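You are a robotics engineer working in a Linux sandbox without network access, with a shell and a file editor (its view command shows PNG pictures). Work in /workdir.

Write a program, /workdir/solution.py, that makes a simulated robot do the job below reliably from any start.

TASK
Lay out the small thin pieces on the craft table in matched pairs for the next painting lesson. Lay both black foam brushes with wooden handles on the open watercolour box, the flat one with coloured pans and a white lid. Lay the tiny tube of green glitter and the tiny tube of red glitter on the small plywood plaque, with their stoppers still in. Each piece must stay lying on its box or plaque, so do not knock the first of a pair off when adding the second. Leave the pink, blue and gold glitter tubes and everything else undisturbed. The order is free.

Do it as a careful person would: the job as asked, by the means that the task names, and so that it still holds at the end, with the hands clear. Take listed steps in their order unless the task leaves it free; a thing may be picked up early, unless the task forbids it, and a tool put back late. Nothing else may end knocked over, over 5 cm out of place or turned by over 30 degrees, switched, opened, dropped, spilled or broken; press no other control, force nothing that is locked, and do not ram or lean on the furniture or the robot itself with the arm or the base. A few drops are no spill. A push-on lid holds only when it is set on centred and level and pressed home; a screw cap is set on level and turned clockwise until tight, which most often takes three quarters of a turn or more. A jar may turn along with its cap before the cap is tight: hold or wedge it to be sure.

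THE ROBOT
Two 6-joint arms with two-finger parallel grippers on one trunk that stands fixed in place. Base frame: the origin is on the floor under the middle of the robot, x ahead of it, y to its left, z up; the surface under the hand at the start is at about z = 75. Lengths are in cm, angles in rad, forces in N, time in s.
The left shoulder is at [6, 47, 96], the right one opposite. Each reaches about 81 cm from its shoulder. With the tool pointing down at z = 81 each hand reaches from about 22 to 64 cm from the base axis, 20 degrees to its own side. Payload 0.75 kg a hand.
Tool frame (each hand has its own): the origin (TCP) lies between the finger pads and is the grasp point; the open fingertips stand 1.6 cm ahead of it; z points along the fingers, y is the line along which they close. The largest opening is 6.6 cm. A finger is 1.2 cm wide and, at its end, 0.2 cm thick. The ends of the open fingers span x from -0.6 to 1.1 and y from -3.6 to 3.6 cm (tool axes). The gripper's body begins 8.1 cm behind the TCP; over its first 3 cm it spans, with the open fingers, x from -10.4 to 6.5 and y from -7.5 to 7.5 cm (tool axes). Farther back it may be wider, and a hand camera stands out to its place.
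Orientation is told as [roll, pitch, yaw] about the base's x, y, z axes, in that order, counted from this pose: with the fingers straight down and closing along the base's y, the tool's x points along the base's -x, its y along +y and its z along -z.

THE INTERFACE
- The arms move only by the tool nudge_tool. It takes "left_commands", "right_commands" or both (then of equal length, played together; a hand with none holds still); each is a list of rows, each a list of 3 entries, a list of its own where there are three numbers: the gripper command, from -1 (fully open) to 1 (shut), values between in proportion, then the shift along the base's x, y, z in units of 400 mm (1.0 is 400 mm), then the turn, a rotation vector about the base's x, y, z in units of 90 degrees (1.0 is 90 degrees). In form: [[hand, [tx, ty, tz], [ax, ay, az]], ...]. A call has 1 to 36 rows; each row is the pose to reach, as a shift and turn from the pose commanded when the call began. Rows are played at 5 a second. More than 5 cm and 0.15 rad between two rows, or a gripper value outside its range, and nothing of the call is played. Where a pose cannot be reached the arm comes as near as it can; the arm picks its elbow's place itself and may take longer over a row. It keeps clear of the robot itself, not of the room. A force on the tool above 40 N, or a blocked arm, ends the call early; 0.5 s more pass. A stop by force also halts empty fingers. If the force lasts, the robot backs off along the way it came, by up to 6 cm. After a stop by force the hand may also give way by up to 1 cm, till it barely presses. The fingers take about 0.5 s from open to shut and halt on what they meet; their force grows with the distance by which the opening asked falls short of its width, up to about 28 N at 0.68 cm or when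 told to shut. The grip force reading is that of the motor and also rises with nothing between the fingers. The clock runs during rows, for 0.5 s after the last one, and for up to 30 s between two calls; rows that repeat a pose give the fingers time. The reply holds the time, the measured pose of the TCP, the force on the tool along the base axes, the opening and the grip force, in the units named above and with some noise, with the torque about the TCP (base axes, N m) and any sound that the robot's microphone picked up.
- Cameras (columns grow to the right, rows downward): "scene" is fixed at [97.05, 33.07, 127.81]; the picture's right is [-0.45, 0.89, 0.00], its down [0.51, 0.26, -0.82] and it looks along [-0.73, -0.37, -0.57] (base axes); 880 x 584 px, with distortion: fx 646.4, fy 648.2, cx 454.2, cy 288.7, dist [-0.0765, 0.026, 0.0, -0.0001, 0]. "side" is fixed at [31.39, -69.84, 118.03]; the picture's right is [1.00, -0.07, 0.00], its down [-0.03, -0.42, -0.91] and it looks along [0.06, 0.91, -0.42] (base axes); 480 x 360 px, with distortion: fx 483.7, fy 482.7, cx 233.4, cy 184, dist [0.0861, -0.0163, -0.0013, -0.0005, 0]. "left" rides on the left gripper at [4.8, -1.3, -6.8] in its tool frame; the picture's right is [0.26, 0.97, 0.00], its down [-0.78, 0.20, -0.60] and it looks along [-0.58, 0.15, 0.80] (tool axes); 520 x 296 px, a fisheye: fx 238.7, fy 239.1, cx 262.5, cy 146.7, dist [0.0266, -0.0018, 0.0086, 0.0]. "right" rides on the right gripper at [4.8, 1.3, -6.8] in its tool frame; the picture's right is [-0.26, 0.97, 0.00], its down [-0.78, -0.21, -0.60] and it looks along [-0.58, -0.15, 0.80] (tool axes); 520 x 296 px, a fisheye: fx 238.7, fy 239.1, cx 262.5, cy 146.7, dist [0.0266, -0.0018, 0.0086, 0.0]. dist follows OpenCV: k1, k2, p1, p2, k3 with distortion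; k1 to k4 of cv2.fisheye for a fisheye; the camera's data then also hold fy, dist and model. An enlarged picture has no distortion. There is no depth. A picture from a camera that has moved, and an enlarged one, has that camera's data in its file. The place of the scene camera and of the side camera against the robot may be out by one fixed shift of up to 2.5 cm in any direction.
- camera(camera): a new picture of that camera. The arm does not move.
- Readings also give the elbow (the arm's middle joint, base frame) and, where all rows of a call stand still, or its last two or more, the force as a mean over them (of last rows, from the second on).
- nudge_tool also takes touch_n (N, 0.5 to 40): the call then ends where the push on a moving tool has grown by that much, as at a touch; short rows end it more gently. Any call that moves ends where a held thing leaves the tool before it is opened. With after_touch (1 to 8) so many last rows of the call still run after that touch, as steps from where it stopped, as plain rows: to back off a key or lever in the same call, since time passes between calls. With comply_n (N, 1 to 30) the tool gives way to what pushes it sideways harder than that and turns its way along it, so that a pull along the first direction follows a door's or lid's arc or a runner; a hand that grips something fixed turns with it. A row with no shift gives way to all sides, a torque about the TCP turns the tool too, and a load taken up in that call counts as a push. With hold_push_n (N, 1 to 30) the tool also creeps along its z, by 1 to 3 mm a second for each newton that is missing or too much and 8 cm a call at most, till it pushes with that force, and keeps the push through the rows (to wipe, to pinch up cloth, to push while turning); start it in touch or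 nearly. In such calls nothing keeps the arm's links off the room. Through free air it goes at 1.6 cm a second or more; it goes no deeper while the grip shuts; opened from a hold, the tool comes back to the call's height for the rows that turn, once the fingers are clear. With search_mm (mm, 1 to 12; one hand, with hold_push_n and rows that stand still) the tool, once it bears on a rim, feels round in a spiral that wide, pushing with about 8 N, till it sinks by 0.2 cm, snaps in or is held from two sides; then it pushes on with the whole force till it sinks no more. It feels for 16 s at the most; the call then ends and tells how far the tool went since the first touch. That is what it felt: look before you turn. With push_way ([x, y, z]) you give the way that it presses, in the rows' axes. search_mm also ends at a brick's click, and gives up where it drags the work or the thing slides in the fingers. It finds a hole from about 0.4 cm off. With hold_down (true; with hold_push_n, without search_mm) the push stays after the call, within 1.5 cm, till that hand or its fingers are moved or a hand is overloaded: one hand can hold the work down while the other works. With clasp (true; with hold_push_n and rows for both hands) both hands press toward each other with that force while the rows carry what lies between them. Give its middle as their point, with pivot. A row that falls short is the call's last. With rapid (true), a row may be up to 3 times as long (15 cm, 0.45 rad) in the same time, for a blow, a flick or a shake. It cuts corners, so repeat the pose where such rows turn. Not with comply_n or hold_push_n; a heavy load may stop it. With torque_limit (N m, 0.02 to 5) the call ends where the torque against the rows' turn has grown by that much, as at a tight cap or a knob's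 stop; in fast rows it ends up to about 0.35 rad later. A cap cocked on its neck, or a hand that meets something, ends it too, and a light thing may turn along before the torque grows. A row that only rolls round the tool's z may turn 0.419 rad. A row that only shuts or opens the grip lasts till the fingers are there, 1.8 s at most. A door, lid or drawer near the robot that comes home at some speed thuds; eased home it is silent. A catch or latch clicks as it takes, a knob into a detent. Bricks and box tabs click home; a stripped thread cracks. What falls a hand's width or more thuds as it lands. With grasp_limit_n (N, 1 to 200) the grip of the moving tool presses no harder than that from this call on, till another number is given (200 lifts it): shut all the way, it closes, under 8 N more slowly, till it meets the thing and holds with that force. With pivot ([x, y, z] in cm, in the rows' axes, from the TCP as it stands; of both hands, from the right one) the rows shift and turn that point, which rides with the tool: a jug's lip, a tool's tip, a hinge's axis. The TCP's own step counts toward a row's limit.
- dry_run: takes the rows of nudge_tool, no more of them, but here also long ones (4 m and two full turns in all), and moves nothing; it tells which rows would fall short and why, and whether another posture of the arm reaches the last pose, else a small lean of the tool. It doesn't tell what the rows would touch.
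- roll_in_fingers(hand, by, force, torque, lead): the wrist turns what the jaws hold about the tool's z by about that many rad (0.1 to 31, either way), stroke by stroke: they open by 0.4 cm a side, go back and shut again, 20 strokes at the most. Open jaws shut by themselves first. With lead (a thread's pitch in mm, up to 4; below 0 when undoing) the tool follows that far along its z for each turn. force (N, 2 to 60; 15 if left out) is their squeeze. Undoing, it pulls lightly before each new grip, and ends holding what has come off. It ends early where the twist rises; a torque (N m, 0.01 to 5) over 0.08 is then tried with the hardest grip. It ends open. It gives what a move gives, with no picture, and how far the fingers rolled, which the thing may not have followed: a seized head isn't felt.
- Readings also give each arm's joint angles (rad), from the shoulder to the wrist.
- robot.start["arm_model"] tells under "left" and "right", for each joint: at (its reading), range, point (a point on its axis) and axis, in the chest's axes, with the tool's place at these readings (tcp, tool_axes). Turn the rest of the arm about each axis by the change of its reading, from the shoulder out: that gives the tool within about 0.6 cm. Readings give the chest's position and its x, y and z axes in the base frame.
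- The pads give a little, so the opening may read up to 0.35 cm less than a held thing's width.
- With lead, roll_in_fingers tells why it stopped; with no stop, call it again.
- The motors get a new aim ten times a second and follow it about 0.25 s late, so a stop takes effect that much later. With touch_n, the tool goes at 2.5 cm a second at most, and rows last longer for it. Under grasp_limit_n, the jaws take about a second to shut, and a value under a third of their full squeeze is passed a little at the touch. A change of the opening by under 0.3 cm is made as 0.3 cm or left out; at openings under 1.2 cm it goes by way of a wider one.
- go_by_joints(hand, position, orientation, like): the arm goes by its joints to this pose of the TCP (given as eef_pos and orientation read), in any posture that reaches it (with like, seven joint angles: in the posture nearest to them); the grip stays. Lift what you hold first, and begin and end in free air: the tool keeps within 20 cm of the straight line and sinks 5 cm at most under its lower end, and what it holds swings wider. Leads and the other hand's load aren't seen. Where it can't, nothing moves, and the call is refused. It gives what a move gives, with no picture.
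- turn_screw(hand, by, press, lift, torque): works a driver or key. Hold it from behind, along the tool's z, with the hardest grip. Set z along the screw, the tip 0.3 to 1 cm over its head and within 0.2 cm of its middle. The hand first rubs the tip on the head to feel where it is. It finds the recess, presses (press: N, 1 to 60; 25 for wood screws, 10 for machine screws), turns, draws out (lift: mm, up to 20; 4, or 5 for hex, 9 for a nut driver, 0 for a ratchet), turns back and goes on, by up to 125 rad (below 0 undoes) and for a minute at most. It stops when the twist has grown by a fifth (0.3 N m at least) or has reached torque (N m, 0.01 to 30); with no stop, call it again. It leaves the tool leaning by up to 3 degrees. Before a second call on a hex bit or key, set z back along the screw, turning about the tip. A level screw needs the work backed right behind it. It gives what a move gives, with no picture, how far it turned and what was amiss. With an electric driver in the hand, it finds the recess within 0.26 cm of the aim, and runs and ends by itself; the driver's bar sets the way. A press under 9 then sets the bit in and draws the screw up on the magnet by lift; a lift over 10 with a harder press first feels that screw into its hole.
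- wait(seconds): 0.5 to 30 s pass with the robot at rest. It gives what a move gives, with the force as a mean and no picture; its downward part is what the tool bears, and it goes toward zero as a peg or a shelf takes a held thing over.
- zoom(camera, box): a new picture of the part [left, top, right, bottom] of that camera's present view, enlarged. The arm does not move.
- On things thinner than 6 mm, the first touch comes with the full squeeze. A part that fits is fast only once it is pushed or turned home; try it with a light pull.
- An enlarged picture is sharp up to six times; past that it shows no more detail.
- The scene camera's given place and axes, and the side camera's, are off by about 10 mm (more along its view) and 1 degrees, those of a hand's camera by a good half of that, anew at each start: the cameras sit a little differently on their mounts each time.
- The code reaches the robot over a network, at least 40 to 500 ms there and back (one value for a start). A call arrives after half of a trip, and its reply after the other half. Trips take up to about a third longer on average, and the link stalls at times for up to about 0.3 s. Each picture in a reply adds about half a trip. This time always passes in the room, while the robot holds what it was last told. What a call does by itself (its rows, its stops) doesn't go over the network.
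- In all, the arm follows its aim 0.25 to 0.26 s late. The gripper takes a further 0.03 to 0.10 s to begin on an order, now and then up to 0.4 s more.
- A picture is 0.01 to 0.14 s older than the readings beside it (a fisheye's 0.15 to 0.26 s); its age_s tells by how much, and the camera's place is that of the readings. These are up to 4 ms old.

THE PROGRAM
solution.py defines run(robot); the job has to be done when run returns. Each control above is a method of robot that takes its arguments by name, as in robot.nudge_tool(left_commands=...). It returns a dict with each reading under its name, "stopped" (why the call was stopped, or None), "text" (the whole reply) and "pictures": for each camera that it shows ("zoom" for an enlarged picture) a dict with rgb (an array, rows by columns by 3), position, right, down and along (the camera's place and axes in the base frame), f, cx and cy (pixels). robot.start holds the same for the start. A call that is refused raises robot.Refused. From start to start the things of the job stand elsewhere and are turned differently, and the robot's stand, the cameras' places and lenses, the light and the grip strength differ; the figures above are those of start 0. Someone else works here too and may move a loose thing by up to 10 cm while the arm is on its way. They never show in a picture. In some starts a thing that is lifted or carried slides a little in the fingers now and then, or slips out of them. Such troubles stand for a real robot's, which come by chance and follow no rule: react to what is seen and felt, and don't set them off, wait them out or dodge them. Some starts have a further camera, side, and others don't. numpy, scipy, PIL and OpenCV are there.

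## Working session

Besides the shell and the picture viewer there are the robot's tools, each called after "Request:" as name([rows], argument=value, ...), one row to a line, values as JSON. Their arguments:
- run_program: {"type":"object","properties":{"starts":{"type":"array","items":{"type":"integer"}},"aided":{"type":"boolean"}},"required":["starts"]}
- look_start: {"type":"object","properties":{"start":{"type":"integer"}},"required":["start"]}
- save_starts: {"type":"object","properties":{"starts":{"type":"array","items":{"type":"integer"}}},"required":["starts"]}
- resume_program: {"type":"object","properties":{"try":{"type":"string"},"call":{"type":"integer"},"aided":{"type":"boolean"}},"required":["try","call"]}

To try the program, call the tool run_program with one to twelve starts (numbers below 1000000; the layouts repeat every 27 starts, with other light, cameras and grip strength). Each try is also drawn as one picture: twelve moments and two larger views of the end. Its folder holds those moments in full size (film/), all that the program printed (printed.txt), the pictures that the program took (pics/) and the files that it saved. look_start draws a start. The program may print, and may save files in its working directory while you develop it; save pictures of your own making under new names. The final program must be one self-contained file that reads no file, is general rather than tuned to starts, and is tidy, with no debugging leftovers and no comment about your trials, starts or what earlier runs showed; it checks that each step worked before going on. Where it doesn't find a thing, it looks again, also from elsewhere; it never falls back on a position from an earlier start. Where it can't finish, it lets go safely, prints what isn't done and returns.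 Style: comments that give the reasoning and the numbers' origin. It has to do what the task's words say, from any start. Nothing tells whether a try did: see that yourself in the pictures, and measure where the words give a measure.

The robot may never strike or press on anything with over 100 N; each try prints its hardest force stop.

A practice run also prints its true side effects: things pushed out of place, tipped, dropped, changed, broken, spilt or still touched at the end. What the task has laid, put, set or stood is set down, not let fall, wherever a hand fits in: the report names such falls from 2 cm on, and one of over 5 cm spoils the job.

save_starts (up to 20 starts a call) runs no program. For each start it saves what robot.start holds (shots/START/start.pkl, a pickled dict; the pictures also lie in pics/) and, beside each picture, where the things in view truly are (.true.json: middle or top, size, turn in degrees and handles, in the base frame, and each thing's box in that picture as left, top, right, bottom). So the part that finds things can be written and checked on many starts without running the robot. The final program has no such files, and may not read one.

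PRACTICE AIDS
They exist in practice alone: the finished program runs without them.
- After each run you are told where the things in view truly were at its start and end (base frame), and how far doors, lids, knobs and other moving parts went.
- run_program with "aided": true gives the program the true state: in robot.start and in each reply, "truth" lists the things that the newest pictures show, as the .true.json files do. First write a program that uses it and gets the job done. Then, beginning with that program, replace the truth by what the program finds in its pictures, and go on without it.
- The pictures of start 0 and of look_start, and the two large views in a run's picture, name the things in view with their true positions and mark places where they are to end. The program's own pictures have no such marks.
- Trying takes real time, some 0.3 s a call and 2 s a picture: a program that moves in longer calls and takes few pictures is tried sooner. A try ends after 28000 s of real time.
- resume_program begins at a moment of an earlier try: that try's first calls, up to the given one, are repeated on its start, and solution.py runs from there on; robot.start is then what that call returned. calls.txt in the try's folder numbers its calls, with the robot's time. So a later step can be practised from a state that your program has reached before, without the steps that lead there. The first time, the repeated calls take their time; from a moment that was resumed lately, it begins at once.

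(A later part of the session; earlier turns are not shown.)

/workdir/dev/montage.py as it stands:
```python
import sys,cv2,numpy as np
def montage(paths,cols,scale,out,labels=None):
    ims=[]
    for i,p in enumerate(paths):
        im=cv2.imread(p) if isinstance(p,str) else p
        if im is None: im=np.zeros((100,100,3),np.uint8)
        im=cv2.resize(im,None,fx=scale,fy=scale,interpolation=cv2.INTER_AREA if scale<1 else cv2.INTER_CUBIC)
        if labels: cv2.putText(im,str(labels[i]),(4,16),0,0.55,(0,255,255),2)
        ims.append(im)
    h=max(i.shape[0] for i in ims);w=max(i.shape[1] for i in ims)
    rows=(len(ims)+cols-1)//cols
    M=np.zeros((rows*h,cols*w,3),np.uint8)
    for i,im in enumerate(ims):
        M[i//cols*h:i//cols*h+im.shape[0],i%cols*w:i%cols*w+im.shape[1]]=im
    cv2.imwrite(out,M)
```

Request:
run_program(starts=[0], aided=true)

```text
start 0: the program ran to its end; ended at 23 s after 24 calls; force stops 0; side effects: none; picture: runs/003_start0/film.png
truly, at the start (base frame, cm): foam brush middle [40.5, 1.9, 75.6], turned -65.0 degrees; paint box middle [56.0, 8.5, 75.8], turned 176.0 degrees; foam brush middle [38.0, 18.9, 75.6], turned -72.0 degrees; glitter tube middle [40.6, -10.1, 75.6], turned -170.0 degrees; plywood plaque middle [56.4, -17.7, 75.3], turned -161.0 degrees; glitter tube middle [39.7, -20.1, 75.6], turned 165.0 degrees; stopper middle [39.3, -22.4, 75.7], turned 165.0 degrees; stopper middle [41.3, -12.3, 75.7], turned -170.0 degrees; lemon yellow marker cap middle [68.0, -25.7, 83.8], turned -175.0 degrees; small cotton boll middle [63.7, -34.1, 78.8], turned 180.0 degrees; cotton boll middle [64.8, -31.2, 79.1], turned -180.0 degrees; statice sprig middle [64.1, -35.1, 79.3], turned 180.0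 degrees; bunny tail middle [65.4, -32.7, 79.9], turned -180.0 degrees; white marker cap middle [68.7, -23.1, 83.9], turned 165.0 degrees; grey marker cap middle [69.3, -28.6, 84.5], turned -116.0 degrees; seed head middle [65.6, -35.4, 79.4], turned 180.0 degrees
truly, at the end (base frame, cm): foam brush middle [40.5, 1.9, 75.6], turned -65.0 degrees; paint box middle [56.0, 8.5, 75.8], turned 176.0 degrees; foam brush middle [38.0, 18.9, 75.6], turned -72.0 degrees; glitter tube middle [40.6, -10.1, 75.6], turned -170.0 degrees; plywood plaque middle [56.4, -17.7, 75.3], turned -161.0 degrees; glitter tube middle [39.7, -20.1, 75.6], turned 165.0 degrees; stopper middle [39.3, -22.4, 75.7], turned 165.0 degrees; stopper middle [41.3, -12.3, 75.7], turned -170.0 degrees; small cotton boll middle [63.7, -34.1, 78.8], turned 180.0 degrees; statice sprig middle [64.1, -35.1, 79.3], turned 180.0 degrees; cotton boll middle [64.8, -31.2, 79.1], turned -180.0 degrees; bunny tail middle [65.4, -32.7, 79.9], turned -180.0 degrees; seed head middle [65.6, -35.4, 79.4], turned 180.0 degrees; dried flower pot middle [66.2, -33.8, 77.0], turned 180.0 degrees; paper blossom middle [67.5, -30.9, 79.3], turned 180.0 degrees; straw flower middle [67.0, -34.6, 79.9], turned -180.0 degrees
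96.0]
chest axes: [[1.0, 0.0, 0.0001], [0.0, 1.0, 0.0], [-0.0001, 0.0, 1.0]]
stopped in row 8 (right hand): the force on the tool changed by as much as was asked; the commanded pose now lies on the row's line, as far along as the tool got
--- wait {'seconds': 0.5} real 1.5 [] None
time: 11.5
left_eef_pos: [34.11, 9.36, 101.09]
left_orientation: [0.009, 0.01, -0.002]
left_contact_force: [6.4, -8.5, 4.9]
left_mean force: [7.04, -9.18, 5.71]
left_ft_torque: [0.31, 0.14, 0.02]
left_width: 6.6
left_grip_force: 0.0
left_joint angles: [0.929, 0.403, 0.0, 1.175, 0.003, 1.578, 0.925]
left_elbow: [16.3, 33.2, 121.31]
right_eef_pos: [39.66, -27.28, 76.71]
right_orientation: [0.004, -0.009, 0.002]
right_contact_force: [-2.9, -2.2, -0.4]
right_mean force: [-3.68, -2.49, 0.12]
right_ft_torque: [0.2, -0.17, -0.01]
right_width: 3.3
right_grip_force: 0.0
right_joint angles: [0.531, 0.494, 0.0, 1.946, -0.002, 0.693, 0.531]
right_elbow: [22.81, -37.1, 119.62]
chest position: [0.01, -0.01, 96.0]
chest axes: [[1.0, 0.0, 0.0], [0.0, 1.0, 0.0], [0.0, 0.0, 1.0]]
--- nudge_tool {} real 0.8 [] None
target [ 39.66 -27.28  76.91] t 12.5 [39.61, -27.31, 76.71] [0.002, -0.007, 0.002] [-0.4, -0.3, -2.4] 3.3 0.0
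--- nudge_tool {} real 1.0 [] None
target [ 39.61 -27.31  76.91] t 13.5 [39.54, -27.34, 76.7] [0.0, -0.004, 0.002] [-0.9, 0.2, -2.6] 3.3 0.1
--- nudge_tool {} real 0.9 [] None
target [ 39.54 -27.34  76.9 ] t 14.5 [39.48, -27.38, 76.74] [-0.002, 0.0, 0.002] [2.1, 1.1, -5.0] 3.3 0.0
--- nudge_tool {} real 1.0 [] None
target [ 39.48 -27.38  76.94] t 15.4 [39.39, -27.42, 76.75] [-0.005, 0.005, 0.002] [3.2, 2.0, -7.2] 3.3 0.1
--- nudge_tool {} real 1.8 [] None
target [ 39.39 -27.42  76.75] t 17.0 [39.4, -27.42, 76.78] [-0.005, 0.004, 0.002] [2.9, 1.6, -6.7] 1.29 0.0
--- nudge_tool {} real 1.4 [] None
target [ 39.4  -27.42  76.78] t 18.6 [39.4, -27.43, 76.8] [-0.005, 0.004, 0.002] [8.1, 3.9, -6.8] 0.0 21.3
--- nudge_tool {} real 1.2 [] None
target [ 39.7 -27.1  80.6] t 19.8 [39.32, -27.5, 80.13] [-0.012, 0.016, 0.002] [-1.9, -1.0, -9.5] 0.0 21.8
--- nudge_tool {'touch_n': 3} real 1.2 [] stopped in row 3 (right hand): the force on the tool changed by as much as was asked; the commanded pose now lies on the row's line, as far along as the tool got
target [ 39.7 -27.1  74.6] t 21.2 [39.5, -27.36, 80.23] [-0.01, 0.01, 0.002] [1.4, 0.1, -0.8] 0.0 21.6
--- nudge_tool {} real 2.0 [] None
target [ 39.7 -27.1  85.6] t 22.6 [39.37, -27.47, 84.34] [-0.028, 0.04, 0.0] [-0.5, -0.5, -10.1] 0.0 21.6
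```

```bash
cd /workdir; ls runs/003_start0 runs/003_start0/*/ | head -80; head -c 7000 runs/003_start0/printed.txt; cat runs/003_start0/calls.txt | cut -c1-150 | head -8
```

```text
runs/003_start0:
calls.txt
film
film.png
log.pkl
pics
printed.txt
solution.py

runs/003_start0/film/:
00_0s.png
01_0s.png
02_5s.png
03_5s.png
04_10s.png
05_10s.png
06_15s.png
07_15s.png
08_21s.png
09_21s.png
10_23s.png
11_23s.png

runs/003_start0/pics/:
000_left.json
000_left.png
000_right.json
000_right.png
000_scene.json
000_scene.png
000_side.json
000_side.png
001_zoom.json
001_zoom.png
002_zoom.json
002_zoom.png
003_zoom.json
003_zoom.png
004_zoom.json
004_zoom.png
005_zoom.json
005_zoom.png
006_zoom.json
006_zoom.png
008_right.json
008_right.png
009_zoom.json
009_zoom.png
010_zoom.json
010_zoom.png
/workdir/runs/003_start0 ['.link', 'solution.py', 'printed.txt', 'pics'] ['Refused', 'start']
<class 'list'> [{'name': 'foam brush', 'centre': [40.5, 1.9, 75.6], 'size': [12.8, 2.8, 1.2], 'yaw': -65.0, 'tilt': 0, 'foot_top_z': [75.0, 76.2]}, {'name': 'paint box', 'centre': [56.0, 8.5, 75.8], 'size': [16.5, 13.4, 1.6], 'yaw': 176.0, 'tilt': 0, 'foot_top_z': [75.0, 76.6]}, {'name': 'foam brush', 'centre': [38.0, 18.9, 75.6], 'size': [12.8, 2.5, 1.2], 'yaw': -72.0, 'tilt': 1, 'foot_top_z': [74.8, 76.3]}, {'name': 'glitter tube', 'centre': [40.6, -10.1, 75.6], 'size': [1.2, 1.2, 4.4], 'yaw': -170.0, 'tilt': 89, 'foot_top_z': [74.9, 76.4]}, {'name': 'plywood plaque', 'centre': [56.4, -17.7, 75.3], 'size':
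--- zoom {'camera': 'scene', 'box': [365, 288, 511, 385]} real 1.9 ['zoom'] None
--- zoom {'camera': 'scene', 'box': [314, 361, 534, 508]} real 1.7 ['zoom'] None
--- zoom {'camera': 'scene', 'box': [498, 316, 644, 414]} real 1.7 ['zoom'] None
--- zoom {'camera': 'scene', 'box': [286, 263, 432, 360]} real 1.7 ['zoom'] None
--- zoom {'camera': 'scene', 'box': [161, 317, 307, 414]} real 1.4 ['zoom'] None
--- zoom {'camera': 'scene', 'box': [231, 240, 377, 337]} real 2.1 ['zoom'] None
5.95 times; it has an f, cx and cy of its own
{'position': array([ 97.05,  33.07, 127.81]), 'right': array([-0.4549,  0.8905,  0.    ]), 'down': array([ 0.5072,  0.2591, -0.822 ]), 'along': array([-0.732 , -0.3739, -0.5695]), 'f': 3843.3, 'cx': 1339.3, 'cy': 291.3, 'age_s': 0.047, 'rgb': (580, 880, 3)}
--- nudge_tool {} real 1.5 [] None
target [ 36.7 -20.1  87.6] t 3.8 [36.88, -20.01, 88.4] [0.0, -0.003, 0.002] [2.3, 1.5, 7.4] 6.6 0.1
time: 3.8
left_eef_pos: [34.11, 9.32, 101.16]
left_orientation: [0.009, 0.01, -0.002]
left_contact_force: [5.0, -7.7, 4.5]
left_ft_torque: [0.26, 0.11, 0.04]
left_width: 6.6
left_grip_force: 0.1
left_joint angles: [0.929, 0.403, 0.0, 1.171, 0.003, 1.58, 0.925]
left_elbow: [16.3, 33.2, 121.31]
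right_eef_pos: [36.88, -20.01, 88.4]
right_orientation: [0.0, -0.003, 0.002]
right_contact_force: [2.3, 1.5, 7.4]
right_ft_torque: [-0.14, 0.28, 0.0]
right_width: 6.6
right_grip_force: 0.1
right_joint angles: [0.719, 0.304, 0.0, 1.77, -0.002, 1.065, 0.717]
right_elbow: [17.01, -37.3, 122.8]
right joints allow a turn about the tool's z of: [2.269, -3.665]
chest position: [0.01, -0.01, 96.0]
chest axes: [[1.0, 0.0, 0.0], [0.0, 1.0, 0.0], [0.0, 0.0, 1.0]]
--- camera {'camera': 'right'} real 1.1 ['right'] None
taken
--- zoom {'camera': 'right', 'box': [130, 0, 390, 148]} real 1.3 ['zoom'] None
{'position': array([ 32.08, -18.73,  95.08]), 'right': array([0.2546, 0.9671, 0.0024]), 'down': array([ 0.7722, -0.2049,  0.6015]), 'along': array([ 0.5821, -0.1513, -0.7989]), 'f': 376.3, 'cx': 266.1, 'cy': 405.9, 'age_s': 0.185, 'rgb': (520, 520, 3)}
--- zoom {'camera': 'right', 'box': [0, 0, 520, 296]} real 1.2 ['zoom'] None
{'position': array([ 32.08, -18.73,  95.07]), 'right': array([0.2545, 0.9671, 0.0022]), 'down': array([ 0.7723, -0.2047,  0.6014]), 'along': array([ 0.5819, -0.1514, -0.799 ]), 'f': 121.3, 'cx': 259.8, 'cy': 259.8, 'age_s': 0.193, 'rgb': (520, 520, 3)}
--- dry_run {} real 0.4 [] None
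right hand would fall short: row 1 (row 1: the arm is stretched; short by 11.5 cm and 0.0 rad; no clear posture reaches the last pose from here) ['stopped', 'text', 'right hand would fall short', 'truth', 'pictures']
--- nudge_tool {} real 2.4 [] None
target [ 39.7 -27.1  82.6] t 6.7 [39.7, -26.8, 82.69] [0.004, -0.009, 0.0] [1.9, 1.6, 5.4] 3.3 0.1
--- nudge_tool {} real 1.0 [] None
target [ 39.7 -27.1  79.6] t 7.9 [39.7, -27.18, 79.6] [0.004, -0.009, 0.0] [2.9, 3.1, 5.7] 3.3 0.0
--- nudge_tool {'touch_n': 3} real 2.2 [] stopped in row 8 (right hand): the force on the tool changed by as much as was asked; the commanded pose now lies on the row's line, as far along as the tool got
target [ 39.7 -27.1  74.6] t 10.2 [39.65, -27.28, 76.7] [0.004, -0.009, 0.002] [-3.0, -3.1, 0.4] 3.26 0.1
time: 10.2
left_eef_pos: [34.12, 9.35, 101.11]
left_orientation: [0.007, 0.01, -0.002]
left_contact_force: [7.5, -10.0, 5.4]
left_ft_torque: [0.36, 0.14, 0.02]
left_width: 6.6
left_grip_force: 0.1
left_joint angles: [0.929, 0.403, 0.0, 1.175, 0.003, 1.578, 0.925]
left_elbow: [16.3, 33.2, 121.31]
right_eef_pos: [39.65, -27.28, 76.7]
right_orientation: [0.004, -0.009, 0.002]
right_contact_force: [-3.0, -3.1, 0.4]
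right_ft_torque: [0.27, -0.25, -0.08]
right_width: 3.26
right_grip_force: 0.1
right_joint angles: [0.531, 0.494, 0.0, 1.946, -0.002, 0.691, 0.531]
right_elbow: [22.81, -37.1, 119.62]
right joints allow a turn about the tool's z of: [2.443, -3.491]
chest position: [0.01, -0.01, 96.0]
chest axes: [[1.0, 0.0, 0.0001], [0.0, 1.0, 0.0], [-0.0001, 0.0, 1.0]]
stopped in row 8 (right hand): the force on the tool changed by as much as was asked; the commanded pose now lies on the row's line, as far along as the tool got
--- wait {'seconds': 0.5} real 1.5 [] None
time: 11.5
left_eef_pos: [34.11, 9.36, 101.09]
left_orientation: [0.009, 0.01, -0.002]
left_contact_force: [6.4, -8.5, 4.9]
left_mean force: [7.04, -9.18, 5.71]
left_ft_torque: [0.31, 0.14, 0.02]
left_width: 6.6
left_grip_force: 0.0
left_joint angles: [0.929, 0.403, 0.0, 1.175, 0.003, 1.578, 0.925]
left_elbow: [16.3, 33.2, 121.31]
right_eef_pos: [39.66, -27.28, 76.71]
right_orientation: [0.004, -0.009, 0.002]
right_contact_force: [-2.9, -2.2, -0.4]
right_mean force: [-3.68, -2.49, 0.12]
right_ft_torque: [0.2, -0.17, -0.01]
right_width: 3.3
right_grip_force: 0.0
right_joint angles: [0.531, 0.494, 0.0, 1.946, -0.002, 0.693, 0.531]
right_elbow: [22.81, -37.1, 119.62]
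chest position: [0.01, -0.01, 96.0]
chest axes: [[1.0, 0.0, 0.0], [0.0, 1.0, 0.0], [0.0, 0.0, 1.0]]
--- nudge_tool {} real 0.8 [] None
target [ 39.66 -27.28  76.91] t 12.5 [39.61, -27.31, 76.71] [0.002, -0.007, 0.002] [-0.4, -0.3, -2.4] 3.3 0.0
--- nudge_tool {} real 1.0 [] None
target [ 39.61 -27.31  76.91] t 13.5 [39.54, -27.34, 76.7] [0.0, -0.004, 0.002] [-0.9, 0.2, -2.6] 3.3 0.1
--- nudge_tool {} real 0.9 [] None
target [ 39.54 -27.34  76.9 ] t 14.5 [39.48, -27.38, 76.74] [-0.002, 0.0, 0.002] [2.1, 1.1, -5.0] 3.3 0.0
--- nudge_tool {} real 1.0 [] None
target [ 39.48 -27.38  76.94] t 15.4 [39.39, -27.42, 76.75] [-0.005, 0.005, 0.002] [3.2, 2.0, -7.2] 3.3 0.1
--- nudge_tool {} real 1.8 [] None
target [ 39.39 -27.42  76.75] t 17.0 [39.4, -27.42, 76.78] [-0.005, 0.004, 0.002] [2.9, 1.6, -6.7] 1.29 0.0
--- nudge_tool {} real 1.4 [] None
target [ 39.4  -27.42  76.78] t 18.6 [39.4, -27.43, 76.8] [-0.005, 0.004, 0.002] [8.1, 3.9, -6.8] 0.0 21.3
--- nudge_tool {} real 1.2 [] None
target [ 39.7 -27.1  80.6] t 19.8 [39.32, -27.5, 80.13] [-0.012, 0.016, 0.002] [-1.9, -1.0, -9.5] 0.0 21.8
--- nudge_tool {'touch_n': 3} real 1.2 [] stopped in row 3 (right hand): the force on the tool changed by as much as was asked; the commanded pose now lies on the row's line, as far along as the tool got
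target [ 39.7 -27.1  74.6] t 21.2 [39.5, -27.36, 80.23] [-0.01, 0.01, 0.002] [1.4, 0.1, -0.8] 0.0 21.6
--- nudge_to1 0.1 s zoom
2 0.6 s zoom
3 1.0 s zoom
4 1.4 s zoom
5 1.8 s zoom
6 2.1 s zoom
7 3.8 s nudge_tool
8 4.0 s camera
```

```bash
cd /workdir; python3 -c "
import sys; sys.path.insert(0,'dev')
from montage import *
montage([f'runs/003_start0/pics/00{i}_zoom.png' for i in range(1,7)],3,0.7,'view/m1.png')
montage(['runs/003_start0/pics/'+n+'.png' for n in ('008_right','009_zoom','010_zoom')],3,1,'view/m2.png')
"
```

```text
(no output)
```

View /workdir/view/m1.png

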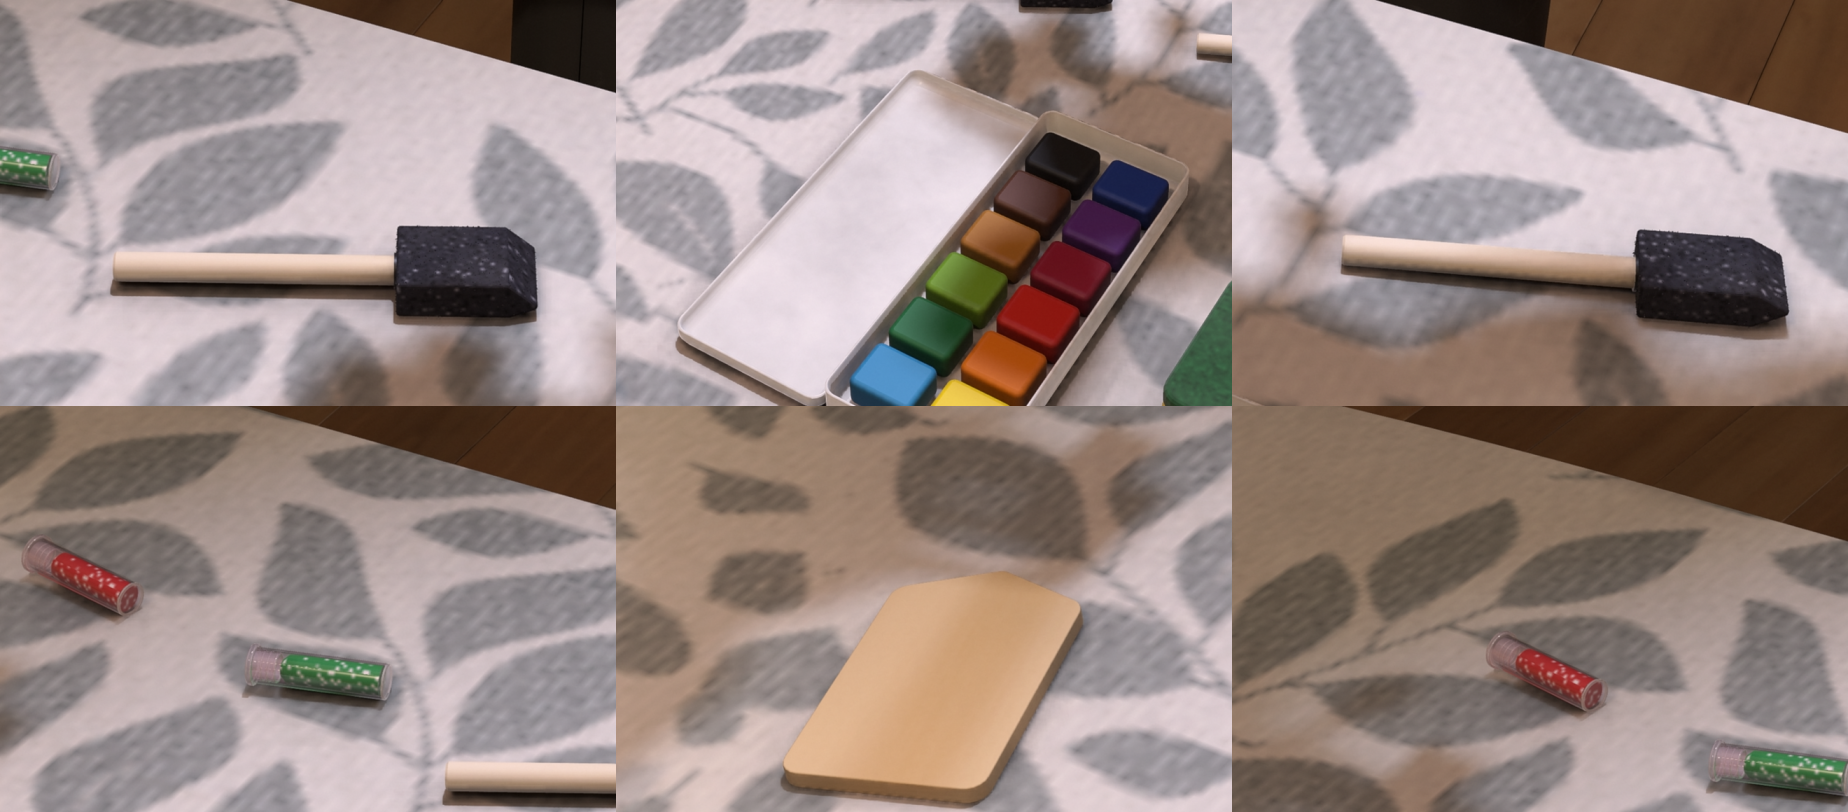

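View /workdir/view/m2.png

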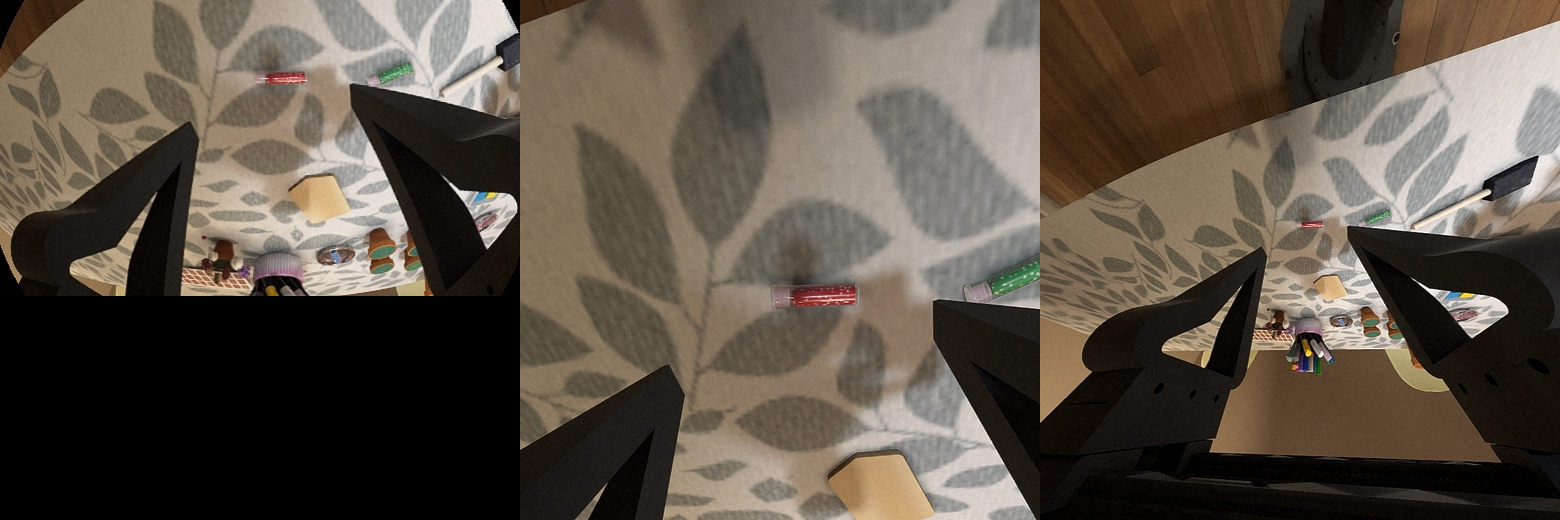

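```bash
cd /workdir; cat > dev/kin.py <<'E'
import numpy as np
from scipy.spatial.transform import Rotation as Rot
DOWN=np.diag([-1.,1,-1])
def rpy2R(o): return Rot.from_euler('xyz',o).as_matrix()@DOWN
class Kin:
    def __init__(s,st,hand):
        m=st['arm_model'][hand]; s.J=[0,1,3,4,5,6]
        s.at=np.array(m['at'])[s.J]; s.pt=np.array(m['point'])[s.J]+[0,0,96]; s.ax=np.array(m['axis'])[s.J]
        s.ax/=np.linalg.norm(s.ax,axis=1)[:,None]
        s.tcp=np.array(m['tcp'])+[0,0,96]; s.R=Rot.from_matrix(np.array(m['tool_axes']).T).as_matrix()
    def fk(s,q):
        R=np.eye(3); t=np.zeros(3); A=[];P=[]
        for a,p,d in zip(s.ax,s.pt,np.array(q)-s.at):
            A.append(R@a);P.append(R@p+t)
            r=Rot.from_rotvec(a*d).as_matrix(); t=t+R@(p-r@p); R=R@r
        p=R@s.tcp+t
        Jm=np.array([np.r_[np.cross(a,p-c),a] for a,c in zip(A,P)]).T
        return p,R@s.R,Jm
    def ik(s,p,R,q):
        q=np.array(q,float)
        for i in range(50):
            pp,RR,Jm=s.fk(q); e=np.r_[p-pp,Rot.from_matrix(R@RR.T).as_rotvec()]
            if np.abs(e).max()<1e-6: break
            d=np.linalg.lstsq(Jm,e,rcond=None)[0]; q+=d*min(1,0.3/np.abs(d).max())
        return q
E
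cat > solution.py <<'E'
import numpy as np, pickle, sys
sys.path.insert(0,'/workdir/dev')
from kin import *
LOG=[]
def run(robot):
    st=robot.start; cur=st
    cmd={h:[np.array(st[h+'_eef_pos']),DOWN.copy()] for h in('left','right')}
    def call(name,tag=None,**kw):
        r=getattr(robot,name)(**kw); LOG.append((name,tag,kw,r,{h:[c[0].copy(),c[1].copy()] for h,c in cmd.items()})); return r
    def move(hand,p,R=None,grip=-1,step=2.5,hold=0,tag=None,**kw):
        nonlocal cur
        R=cmd[hand][1] if R is None else R
        d=np.array(p)-cmd[hand][0]; w=Rot.from_matrix(R@cmd[hand][1].T).as_rotvec()
        n=max(1,int(np.ceil(max(np.linalg.norm(d)/step,np.linalg.norm(w)/0.12))))
        rows=[[grip,list(d*min(1,(i+1)/n)/40),list(w*min(1,(i+1)/n)/(np.pi/2))] for i in range(n+hold)]
        cmd[hand]=[np.array(p,float),R]
        cur=call('nudge_tool',tag,**{hand+'_commands':rows},**kw)
    def pic(hand,tag): call('zoom',tag,camera=hand,box=[90,-20,430,296] if 0 else [90,0,430,296])
    rng=np.random.default_rng(0)
    for hand,s in(('left',1),('right',-1)):
        move(hand,[40,s*18,96],DOWN); pic(hand,'fing')
        call('zoom','tips',camera=hand,box=[150,20,370,200])
        for p,yaw,pitch in(([38,s*14,88],0,0),([38,s*14,82],0,0),([32,s*4,82],0.8,0),([48,s*8,86],-0.8,0),([50,s*4,83],0,-0.4),([34,s*26,83],1.4*s,0)):
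            move(hand,p,Rot.from_euler('z',yaw).as_matrix()@Rot.from_euler('y',pitch).as_matrix()@DOWN,tag='big'); pic(hand,'pose')
        move(hand,[42,s*14,85],DOWN,tag='big')
        for ax in range(3):
            for sg,n in((1,4),(-1,8),(1,4)):
                for i in range(n):
                    move(hand,cmd[hand][0]+np.eye(3)[ax]*sg*0.3,tag='small')
        for i in range(3): cur=call('wait','wait',seconds=2)
        move(hand,[36,s*26,98],DOWN,tag='big')
    pickle.dump((st,LOG),open('log.pkl','wb'))
E
```

```text
(no output)
```

Request:
run_program(starts=[0,27,54])

```text
start 0: the program ran to its end; ended at 160 s after 136 calls; force stops 0; side effects: none; picture: runs/004_start0/film.png
truly, at the start (base frame, cm): foam brush middle [40.5, 1.9, 75.6], turned -65.0 degrees; paint box middle [56.0, 8.5, 75.8], turned 176.0 degrees; foam brush middle [38.0, 18.9, 75.6], turned -72.0 degrees; glitter tube middle [40.6, -10.1, 75.6], turned -170.0 degrees; plywood plaque middle [56.4, -17.7, 75.3], turned -161.0 degrees; glitter tube middle [39.7, -20.1, 75.6], turned 165.0 degrees; stopper middle [39.3, -22.4, 75.7], turned 165.0 degrees; stopper middle [41.3, -12.3, 75.7], turned -170.0 degrees; lemon yellow marker cap middle [68.0, -25.7, 83.8], turned -175.0 degrees; small cotton boll middle [63.7, -34.1, 78.8], turned 180.0 degrees; cotton boll middle [64.8, -31.2, 79.1], turned -180.0 degrees; statice sprig middle [64.1, -35.1, 79.3], turned 180.0 degrees; bunny tail middle [65.4, -32.7, 79.9], turned -180.0 degrees; white marker cap middle [68.7, -23.1, 83.9], turned 165.0 degrees; grey marker cap middle [69.3, -28.6, 84.5], turned -116.0 degrees; seed head middle [65.6, -35.4, 79.4], turned 180.0 degrees
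truly, at the end (base frame, cm): foam brush middle [40.5, 1.9, 75.6], turned -65.0 degrees; paint box middle [56.0, 8.5, 75.8], turned 176.0 degrees; foam brush middle [38.0, 18.9, 75.6], turned -72.0 degrees; glitter tube middle [40.6, -10.1, 75.6], turned -170.0 degrees; plywood plaque middle [56.4, -17.7, 75.3], turned -161.0 degrees; glitter tube middle [39.7, -20.1, 75.6], turned 165.0 degrees; stopper middle [39.3, -22.4, 75.7], turned 165.0 degrees; stopper middle [41.3, -12.3, 75.7], turned -170.0 degrees; white paint jar lid middle [58.0, 37.0, 79.7], turned -90.0 degrees; sponge middle [57.5, 24.0, 76.6]; white paint jar middle [58.0, 37.0, 77.5], turned -90.0 degrees; small cotton boll middle [63.7, -34.1, 78.8], turned 180.0 degrees; statice sprig middle [64.1, -35.1, 79.3], turned 180.0 degrees; pink paint jar lid middle [58.0, 45.0, 79.7], turned -90.0 degrees; cotton boll middle [64.8, -31.2, 79.1], turned -180.0 degrees; bunny tail middle [65.4, -32.7, 79.9], turned -180.0 degrees

start 27: the program ran to its end; ended at 151 s after 136 calls; force stops 0; side effects: none; picture: runs/004_start27/film.png
truly, at the start (base frame, cm): foam brush middle [40.5, 1.9, 75.6], turned -65.0 degrees; paint box middle [56.0, 8.5, 75.8], turned 176.0 degrees; foam brush middle [38.0, 18.9, 75.6], turned -72.0 degrees; glitter tube middle [40.6, -10.1, 75.6], turned -170.0 degrees; plywood plaque middle [56.4, -17.7, 75.3], turned -161.0 degrees; glitter tube middle [39.7, -20.2, 75.6], turned 165.0 degrees; stopper middle [41.3, -12.3, 75.7], turned -170.0 degrees; stopper middle [39.3, -22.4, 75.7], turned 165.0 degrees; sponge middle [57.5, 24.0, 76.6]; white paint jar lid middle [58.0, 37.0, 79.7], turned -90.0 degrees; lemon yellow marker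 cap middle [68.0, -25.7, 83.8], turned -175.0 degrees; white marker cap middle [68.7, -23.1, 83.9], turned 165.0 degrees; white paint jar middle [58.0, 37.0, 77.5], turned -90.0 degrees; clay-filled pot middle [70.0, -0.8, 77.0], turned 180.0 degrees; cotton boll middle [64.8, -31.3, 79.1], turned 180.0 degrees; grey marker cap middle [69.3, -28.6, 84.5], turned -116.0 degrees
truly, at the end (base frame, cm): foam brush middle [40.5, 1.9, 75.6], turned -65.0 degrees; paint box middle [56.0, 8.5, 75.8], turned 176.0 degrees; foam brush middle [38.0, 18.9, 75.6], turned -72.0 degrees; glitter tube middle [40.6, -10.1, 75.6], turned -170.0 degrees; plywood plaque middle [56.4, -17.7, 75.3], turned -161.0 degrees; glitter tube middle [39.7, -20.2, 75.6], turned 165.0 degrees; stopper middle [39.3, -22.4, 75.7], turned 165.0 degrees; stopper middle [41.3, -12.3, 75.7], turned -170.0 degrees; white paint jar lid middle [58.0, 37.0, 79.7], turned -90.0 degrees; sponge middle [57.5, 24.0, 76.6]; white paint jar middle [58.0, 37.0, 77.5], turned -90.0 degrees; small cotton boll middle [63.7, -34.1, 78.8], turned 180.0 degrees; statice sprig middle [64.1, -35.1, 79.3], turned 180.0 degrees; cotton boll middle [64.8, -31.3, 79.1], turned 180.0 degrees; pink paint jar lid middle [58.0, 45.0, 79.7], turned -90.0 degrees; bunny tail middle [65.4, -32.7, 79.9], turned 180.0 degrees

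start 54: the program ran to its end; ended at 135 s after 136 calls; force stops 0; side effects: none; picture: runs/004_start54/film.png
truly, at the start (base frame, cm): foam brush middle [40.5, 1.9, 75.6], turned -65.0 degrees; paint box middle [56.0, 8.5, 75.8], turned 176.0 degrees; foam brush middle [38.0, 18.9, 75.6], turned -72.0 degrees; glitter tube middle [40.6, -10.1, 75.6], turned -170.0 degrees; plywood plaque middle [56.4, -17.7, 75.3], turned -161.0 degrees; glitter tube middle [39.7, -20.1, 75.6], turned 165.0 degrees; stopper middle [39.3, -22.4, 75.7], turned 165.0 degrees; sponge middle [57.5, 24.0, 76.6]; stopper middle [41.3, -12.3, 75.7], turned -170.0 degrees; white paint jar lid middle [58.0, 37.0, 79.7], turned -90.0 degrees; white paint jar middle [58.0, 37.0, 77.5], turned -90.0 degrees; lemon yellow marker cap middle [68.0, -25.7, 83.8], turned -175.0 degrees; white marker cap middle [68.7, -23.1, 83.9], turned 165.0 degrees; pink paint jar lid middle [58.0, 45.0, 79.7], turned -90.0 degrees; grey marker cap middle [69.3, -28.6, 84.5], turned -116.0 degrees; cotton boll middle [64.8, -31.2, 79.1], turned -180.0 degrees
truly, at the end (base frame, cm): foam brush middle [40.5, 1.9, 75.6], turned -65.0 degrees; paint box middle [56.5, -0.3, 75.8], turned -169.0 degrees; foam brush middle [38.0, 18.9, 75.6], turned -72.0 degrees; glitter tube middle [40.6, -10.1, 75.6], turned -170.0 degrees; plywood plaque middle [56.4, -17.7, 75.3], turned -161.0 degrees; glitter tube middle [39.7, -20.1, 75.6], turned 165.0 degrees; stopper middle [39.3, -22.4, 75.7], turned 165.0 degrees; stopper middle [41.3, -12.3, 75.7], turned -170.0 degrees; white paint jar lid middle [58.0, 37.0, 79.7], turned -90.0 degrees; sponge middle [57.5, 24.0, 76.6]; white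 paint jar middle [58.0, 37.0, 77.5], turned -90.0 degrees; small cotton boll middle [63.7, -34.1, 78.8], turned 180.0 degrees; statice sprig middle [64.1, -35.1, 79.3], turned 180.0 degrees; pink paint jar lid middle [58.0, 45.0, 79.7], turned -90.0 degrees; cotton boll middle [64.8, -31.2, 79.1], turned -180.0 degrees; bunny tail middle [65.4, -32.7, 79.9], turned -180.0 degrees
```

```bash
cd /workdir; cat > dev/lag.py <<'E'
import pickle,sys,numpy as np
sys.path.insert(0,'dev')
from kin import *
np.set_printoptions(precision=3,suppress=True,linewidth=200)
import cv2
def plot(series,out,W=600,H=130):
    rows=[]
    for row in series:
        r=[]
        for title,ys in row:
            im=np.full((H,W,3),255,np.uint8); lo=min(np.min(y) for y in ys);hi=max(np.max(y) for y in ys)+1e-9
            for y,c in zip(ys,[(0,0,255),(255,0,0),(0,150,0)]):
                pts=np.c_[np.linspace(5,W-5,len(y)),H-8-(np.array(y)-lo)/(hi-lo)*(H-26)].astype(np.int32); cv2.polylines(im,[pts],False,c,1,cv2.LINE_AA)
                for p in pts: cv2.circle(im,tuple(p),2,c,-1)
            cv2.putText(im,f'{title} [{lo:.3f},{hi:.3f}]',(4,12),0,0.45,(0,0,0),1); cv2.rectangle(im,(0,0),(W-1,H-1),(0,0,0)); r.append(im)
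        rows.append(np.vstack(r))
    cv2.imwrite(out,np.hstack(rows))
if __name__=='__main__':
  S=[]
  for run,hand in(('004_start0','left'),('004_start0','right'),('004_start27','left')):
    st,LOG=pickle.load(open(f'runs/{run}/log.pkl','rb')); K=Kin(st,hand)
    Q=[];QC=[];P=[];PC=[];tags=[]
    for name,tag,kw,r,cmd in LOG:
        if hand+'_commands' in kw or (name=='wait' and cmd[hand][0][2]==85):
            q=np.array(r[hand+'_joint angles'])[K.J]; qc=K.ik(*cmd[hand],q)
            q=K.ik(np.array(r[hand+'_eef_pos']),rpy2R(r[hand+'_orientation']),q)
            Q.append(q);QC.append(qc);P.append(r[hand+'_eef_pos']);PC.append(cmd[hand][0]);tags.append(tag)
    Q,QC,P,PC=map(np.array,(Q,QC,P,PC))
    print(run,hand)
    for i in range(8): print((P-PC)[i],(Q-QC)[i],np.sign(QC[i]-QC[i-1]))
    sl=slice(7,-1)
    S.append([(f'q{j}',[QC[sl,j],Q[sl,j]]) for j in range(6)]+[('xyz'[j],[PC[sl,j],P[sl,j]]) for j in range(3)])
  plot(S,'view/m1.png')
E
python3 dev/lag.py
```

```text
004_start0 left
[-0.12 -0.07 -0.93] [ 0.002  0.029 -0.013  0.002  0.018 -0.002] [ 1.  1. -1.  1.  1.  1.]
[0.15 0.23 1.02] [-0.007 -0.019 -0.006  0.002  0.02  -0.013] [ 1.  1.  1.  1. -1.  1.]
[-0.02  0.02  0.89] [-0.001 -0.019  0.     0.002  0.014 -0.007] [-1.  1.  1.  1. -1. -1.]
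[-0.12  0.57  0.57] [-0.    -0.023  0.022 -0.01   0.007 -0.002] [ 1.  1. -1.  1.  1.  1.]
[-0.4   0.15  0.33] [-0.001 -0.013  0.014  0.012  0.009  0.001] [-1.  1. -1. -1.  1. -1.]
[-0.26  0.47 -0.19] [-0.004 -0.008  0.018  0.008  0.006 -0.016] [ 1. -1.  1. -1. -1.  1.]
[-0.31  0.09 -0.13] [ 0.01   0.012 -0.013 -0.016  0.034  0.011] [-1. -1.  1.  1. -1.  1.]
[-0.15  0.41  0.41] [-0.004 -0.018  0.017  0.     0.001  0.003] [ 1.  1. -1. -1.  1. -1.]
004_start0 right
[-0.15 -0.32  0.23] [-0.001 -0.008  0.005 -0.004  0.009 -0.003] [ 1.  1. -1.  1.  1.  1.]
[ 0.13 -0.19  0.73] [-0.003 -0.012 -0.007 -0.004  0.018 -0.004] [ 1.  1.  1.  1. -1.  1.]
[0.14 0.02 0.71] [-0.001 -0.011 -0.009 -0.003  0.017 -0.002] [ 1.  1.  1.  1. -1. -1.]
[ 0.08 -0.46  0.24] [-0.008 -0.011  0.012  0.004  0.006 -0.   ] [ 1.  1. -1. -1.  1. -1.]
[-0.37 -0.02 -0.06] [ 0.008 -0.     0.002 -0.01   0.011 -0.004] [-1.  1. -1.  1.  1.  1.]
[-0.12 -0.48 -1.75] [-0.003  0.033 -0.01  -0.001  0.012  0.005] [ 1. -1.  1. -1. -1. -1.]
[-0.11  0.02 -0.35] [ 0.01   0.023 -0.02  -0.017  0.03   0.01 ] [-1. -1.  1.  1. -1.  1.]
[-0.09 -0.34  0.21] [-0.004 -0.008  0.007 -0.001  0.007  0.004] [ 1.  1. -1. -1.  1. -1.]
004_start27 left
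[-0.12 -0.09 -1.08] [ 0.004  0.028 -0.006 -0.001  0.009  0.002] [ 1.  1. -1.  1.  1.  1.]
[0.06 0.21 0.89] [-0.003 -0.019 -0.001 -0.002  0.014 -0.008] [ 1.  1.  1.  1. -1.  1.]
[0.01 0.08 0.99] [-0.001 -0.022  0.001 -0.002  0.015 -0.005] [ 1.  1.  1.  1. -1. -1.]
[-0.2   0.38  0.41] [ 0.002 -0.018  0.018 -0.007  0.003 -0.003] [ 1.  1. -1.  1.  1.  1.]
[-0.38  0.16  0.11] [-0.001 -0.018  0.032  0.009 -0.009  0.002] [-1.  1. -1. -1.  1. -1.]
[-0.32  0.48 -0.36] [-0.004 -0.01   0.028  0.011 -0.004 -0.015] [ 1. -1.  1. -1. -1.  1.]
[-0.29  0.05 -0.2 ] [ 0.011  0.014 -0.014 -0.017  0.032  0.009] [-1. -1.  1.  1. -1.  1.]
[-0.28  0.32  0.5 ] [-0.    -0.02   0.017 -0.002  0.004  0.005] [ 1.  1. -1. -1.  1. -1.]
```

View /workdir/view/m1.png

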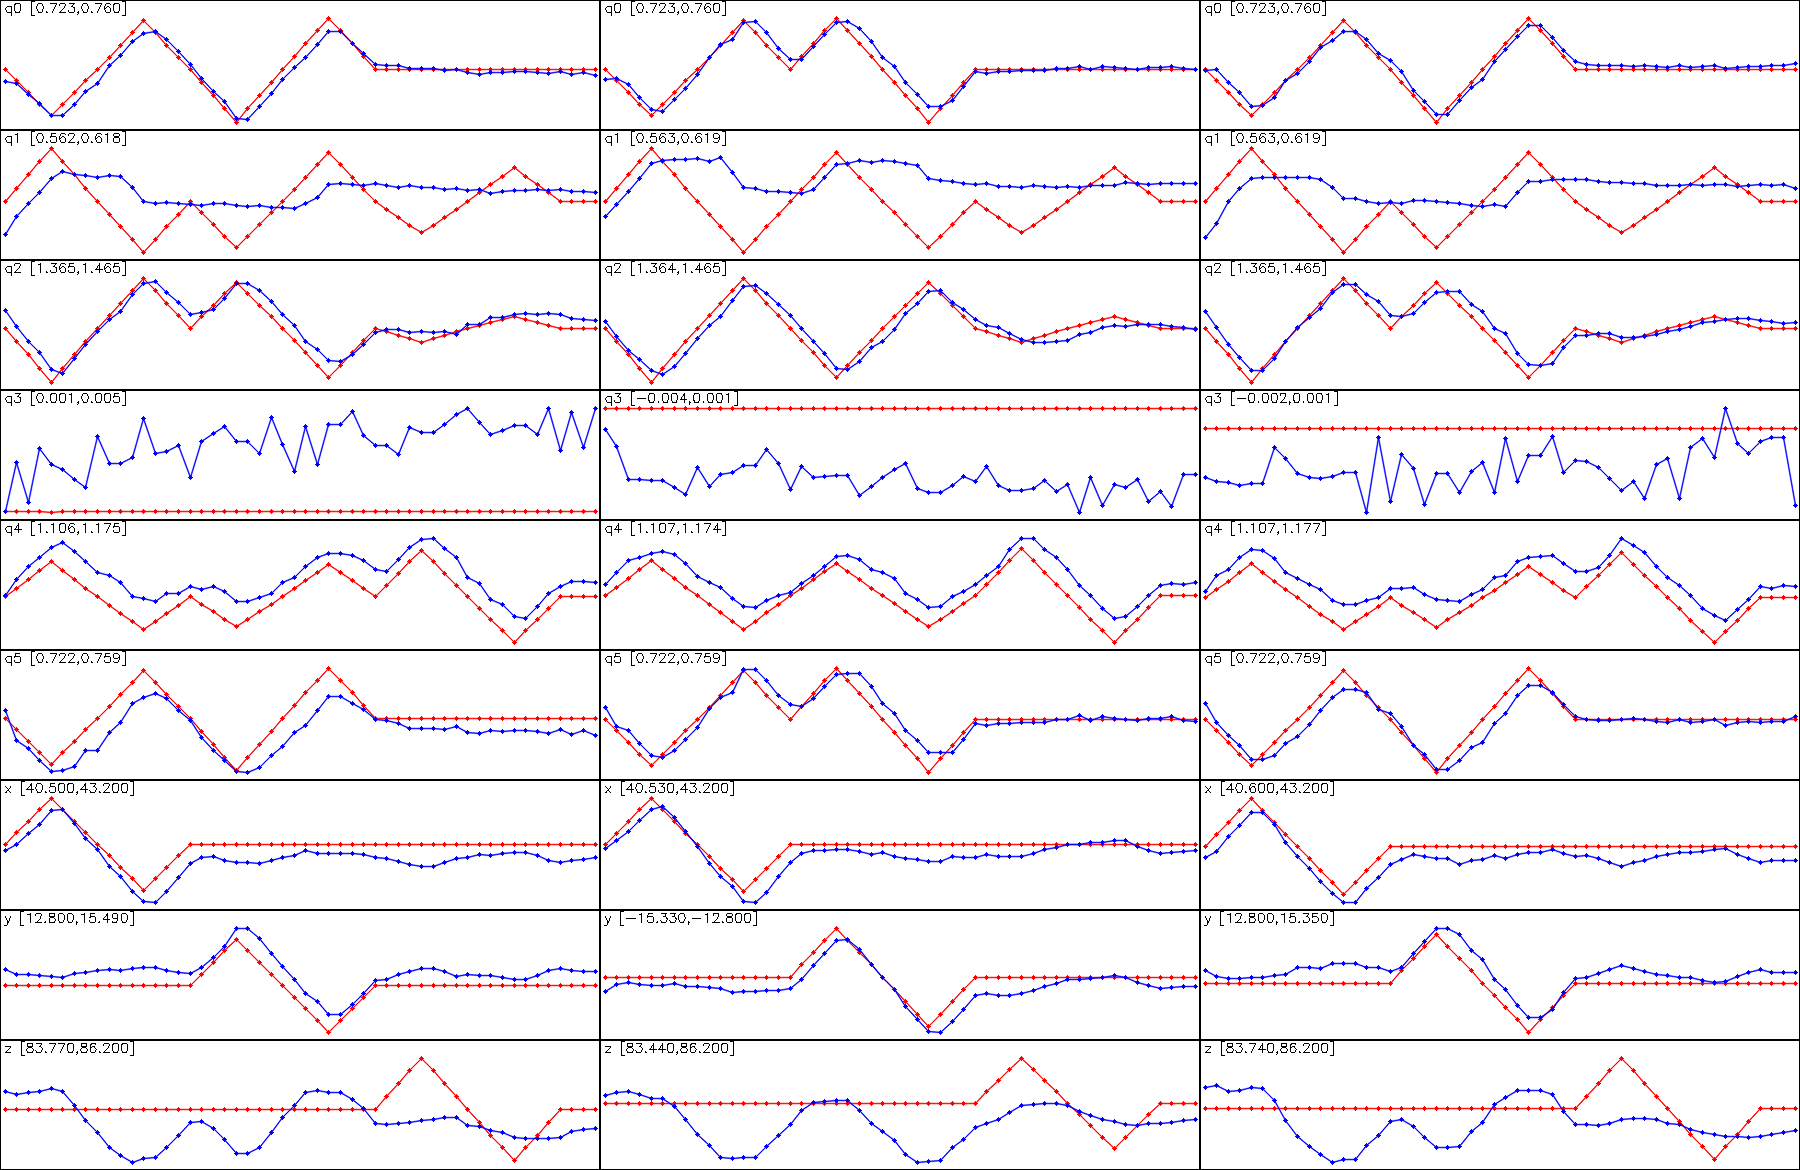

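```bash
cd /workdir; python3 -c "
import sys,pickle; sys.path.insert(0,'dev')
from montage import *
ims=[]
for run in ('004_start0','004_start27'):
    st,LOG=pickle.load(open(f'runs/{run}/log.pkl','rb'))
    P=[(l[1],l[3]['pictures']['zoom']) for l in LOG if l[0]=='zoom']
    for t,p in P[:8] if run=='004_start0' else [P[i] for i in (1,3,9,11)]: ims.append(p['rgb'][...,::-1].copy()); print(t,p['f'],p['cx'],p['cy'],p['along'],p['rgb'].shape)
montage(ims,4,0.85,'view/m1.png')
"
```

```text
fing 261.8 265.4 257.2 [ 0.5557  0.167  -0.8144] (520, 520, 3)
tips 476.8 266.7 351.8 [ 0.5557  0.167  -0.8144] (520, 520, 3)
pose 261.8 265.4 257.2 [ 0.5806  0.1448 -0.8012] (520, 520, 3)
pose 261.8 265.4 257.2 [ 0.581   0.1452 -0.8008] (520, 520, 3)
pose 261.8 265.4 257.2 [ 0.2991  0.5263 -0.796 ] (520, 520, 3)
pose 261.8 265.4 257.2 [ 0.5    -0.3079 -0.8094] (520, 520, 3)
pose 261.8 265.4 257.2 [ 0.8385  0.154  -0.5227] (520, 520, 3)
pose 261.8 265.4 257.2 [-0.0624  0.6183 -0.7835] (520, 520, 3)
tips 476.8 266.7 351.8 [ 0.5592  0.1678 -0.8119] (520, 520, 3)
pose 261.8 265.4 257.2 [ 0.5822  0.1468 -0.7997] (520, 520, 3)
tips 476.8 266.7 351.8 [ 0.5819 -0.1523 -0.7989] (520, 520, 3)
pose 261.8 265.4 257.2 [ 0.584  -0.1493 -0.798 ] (520, 520, 3)
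```

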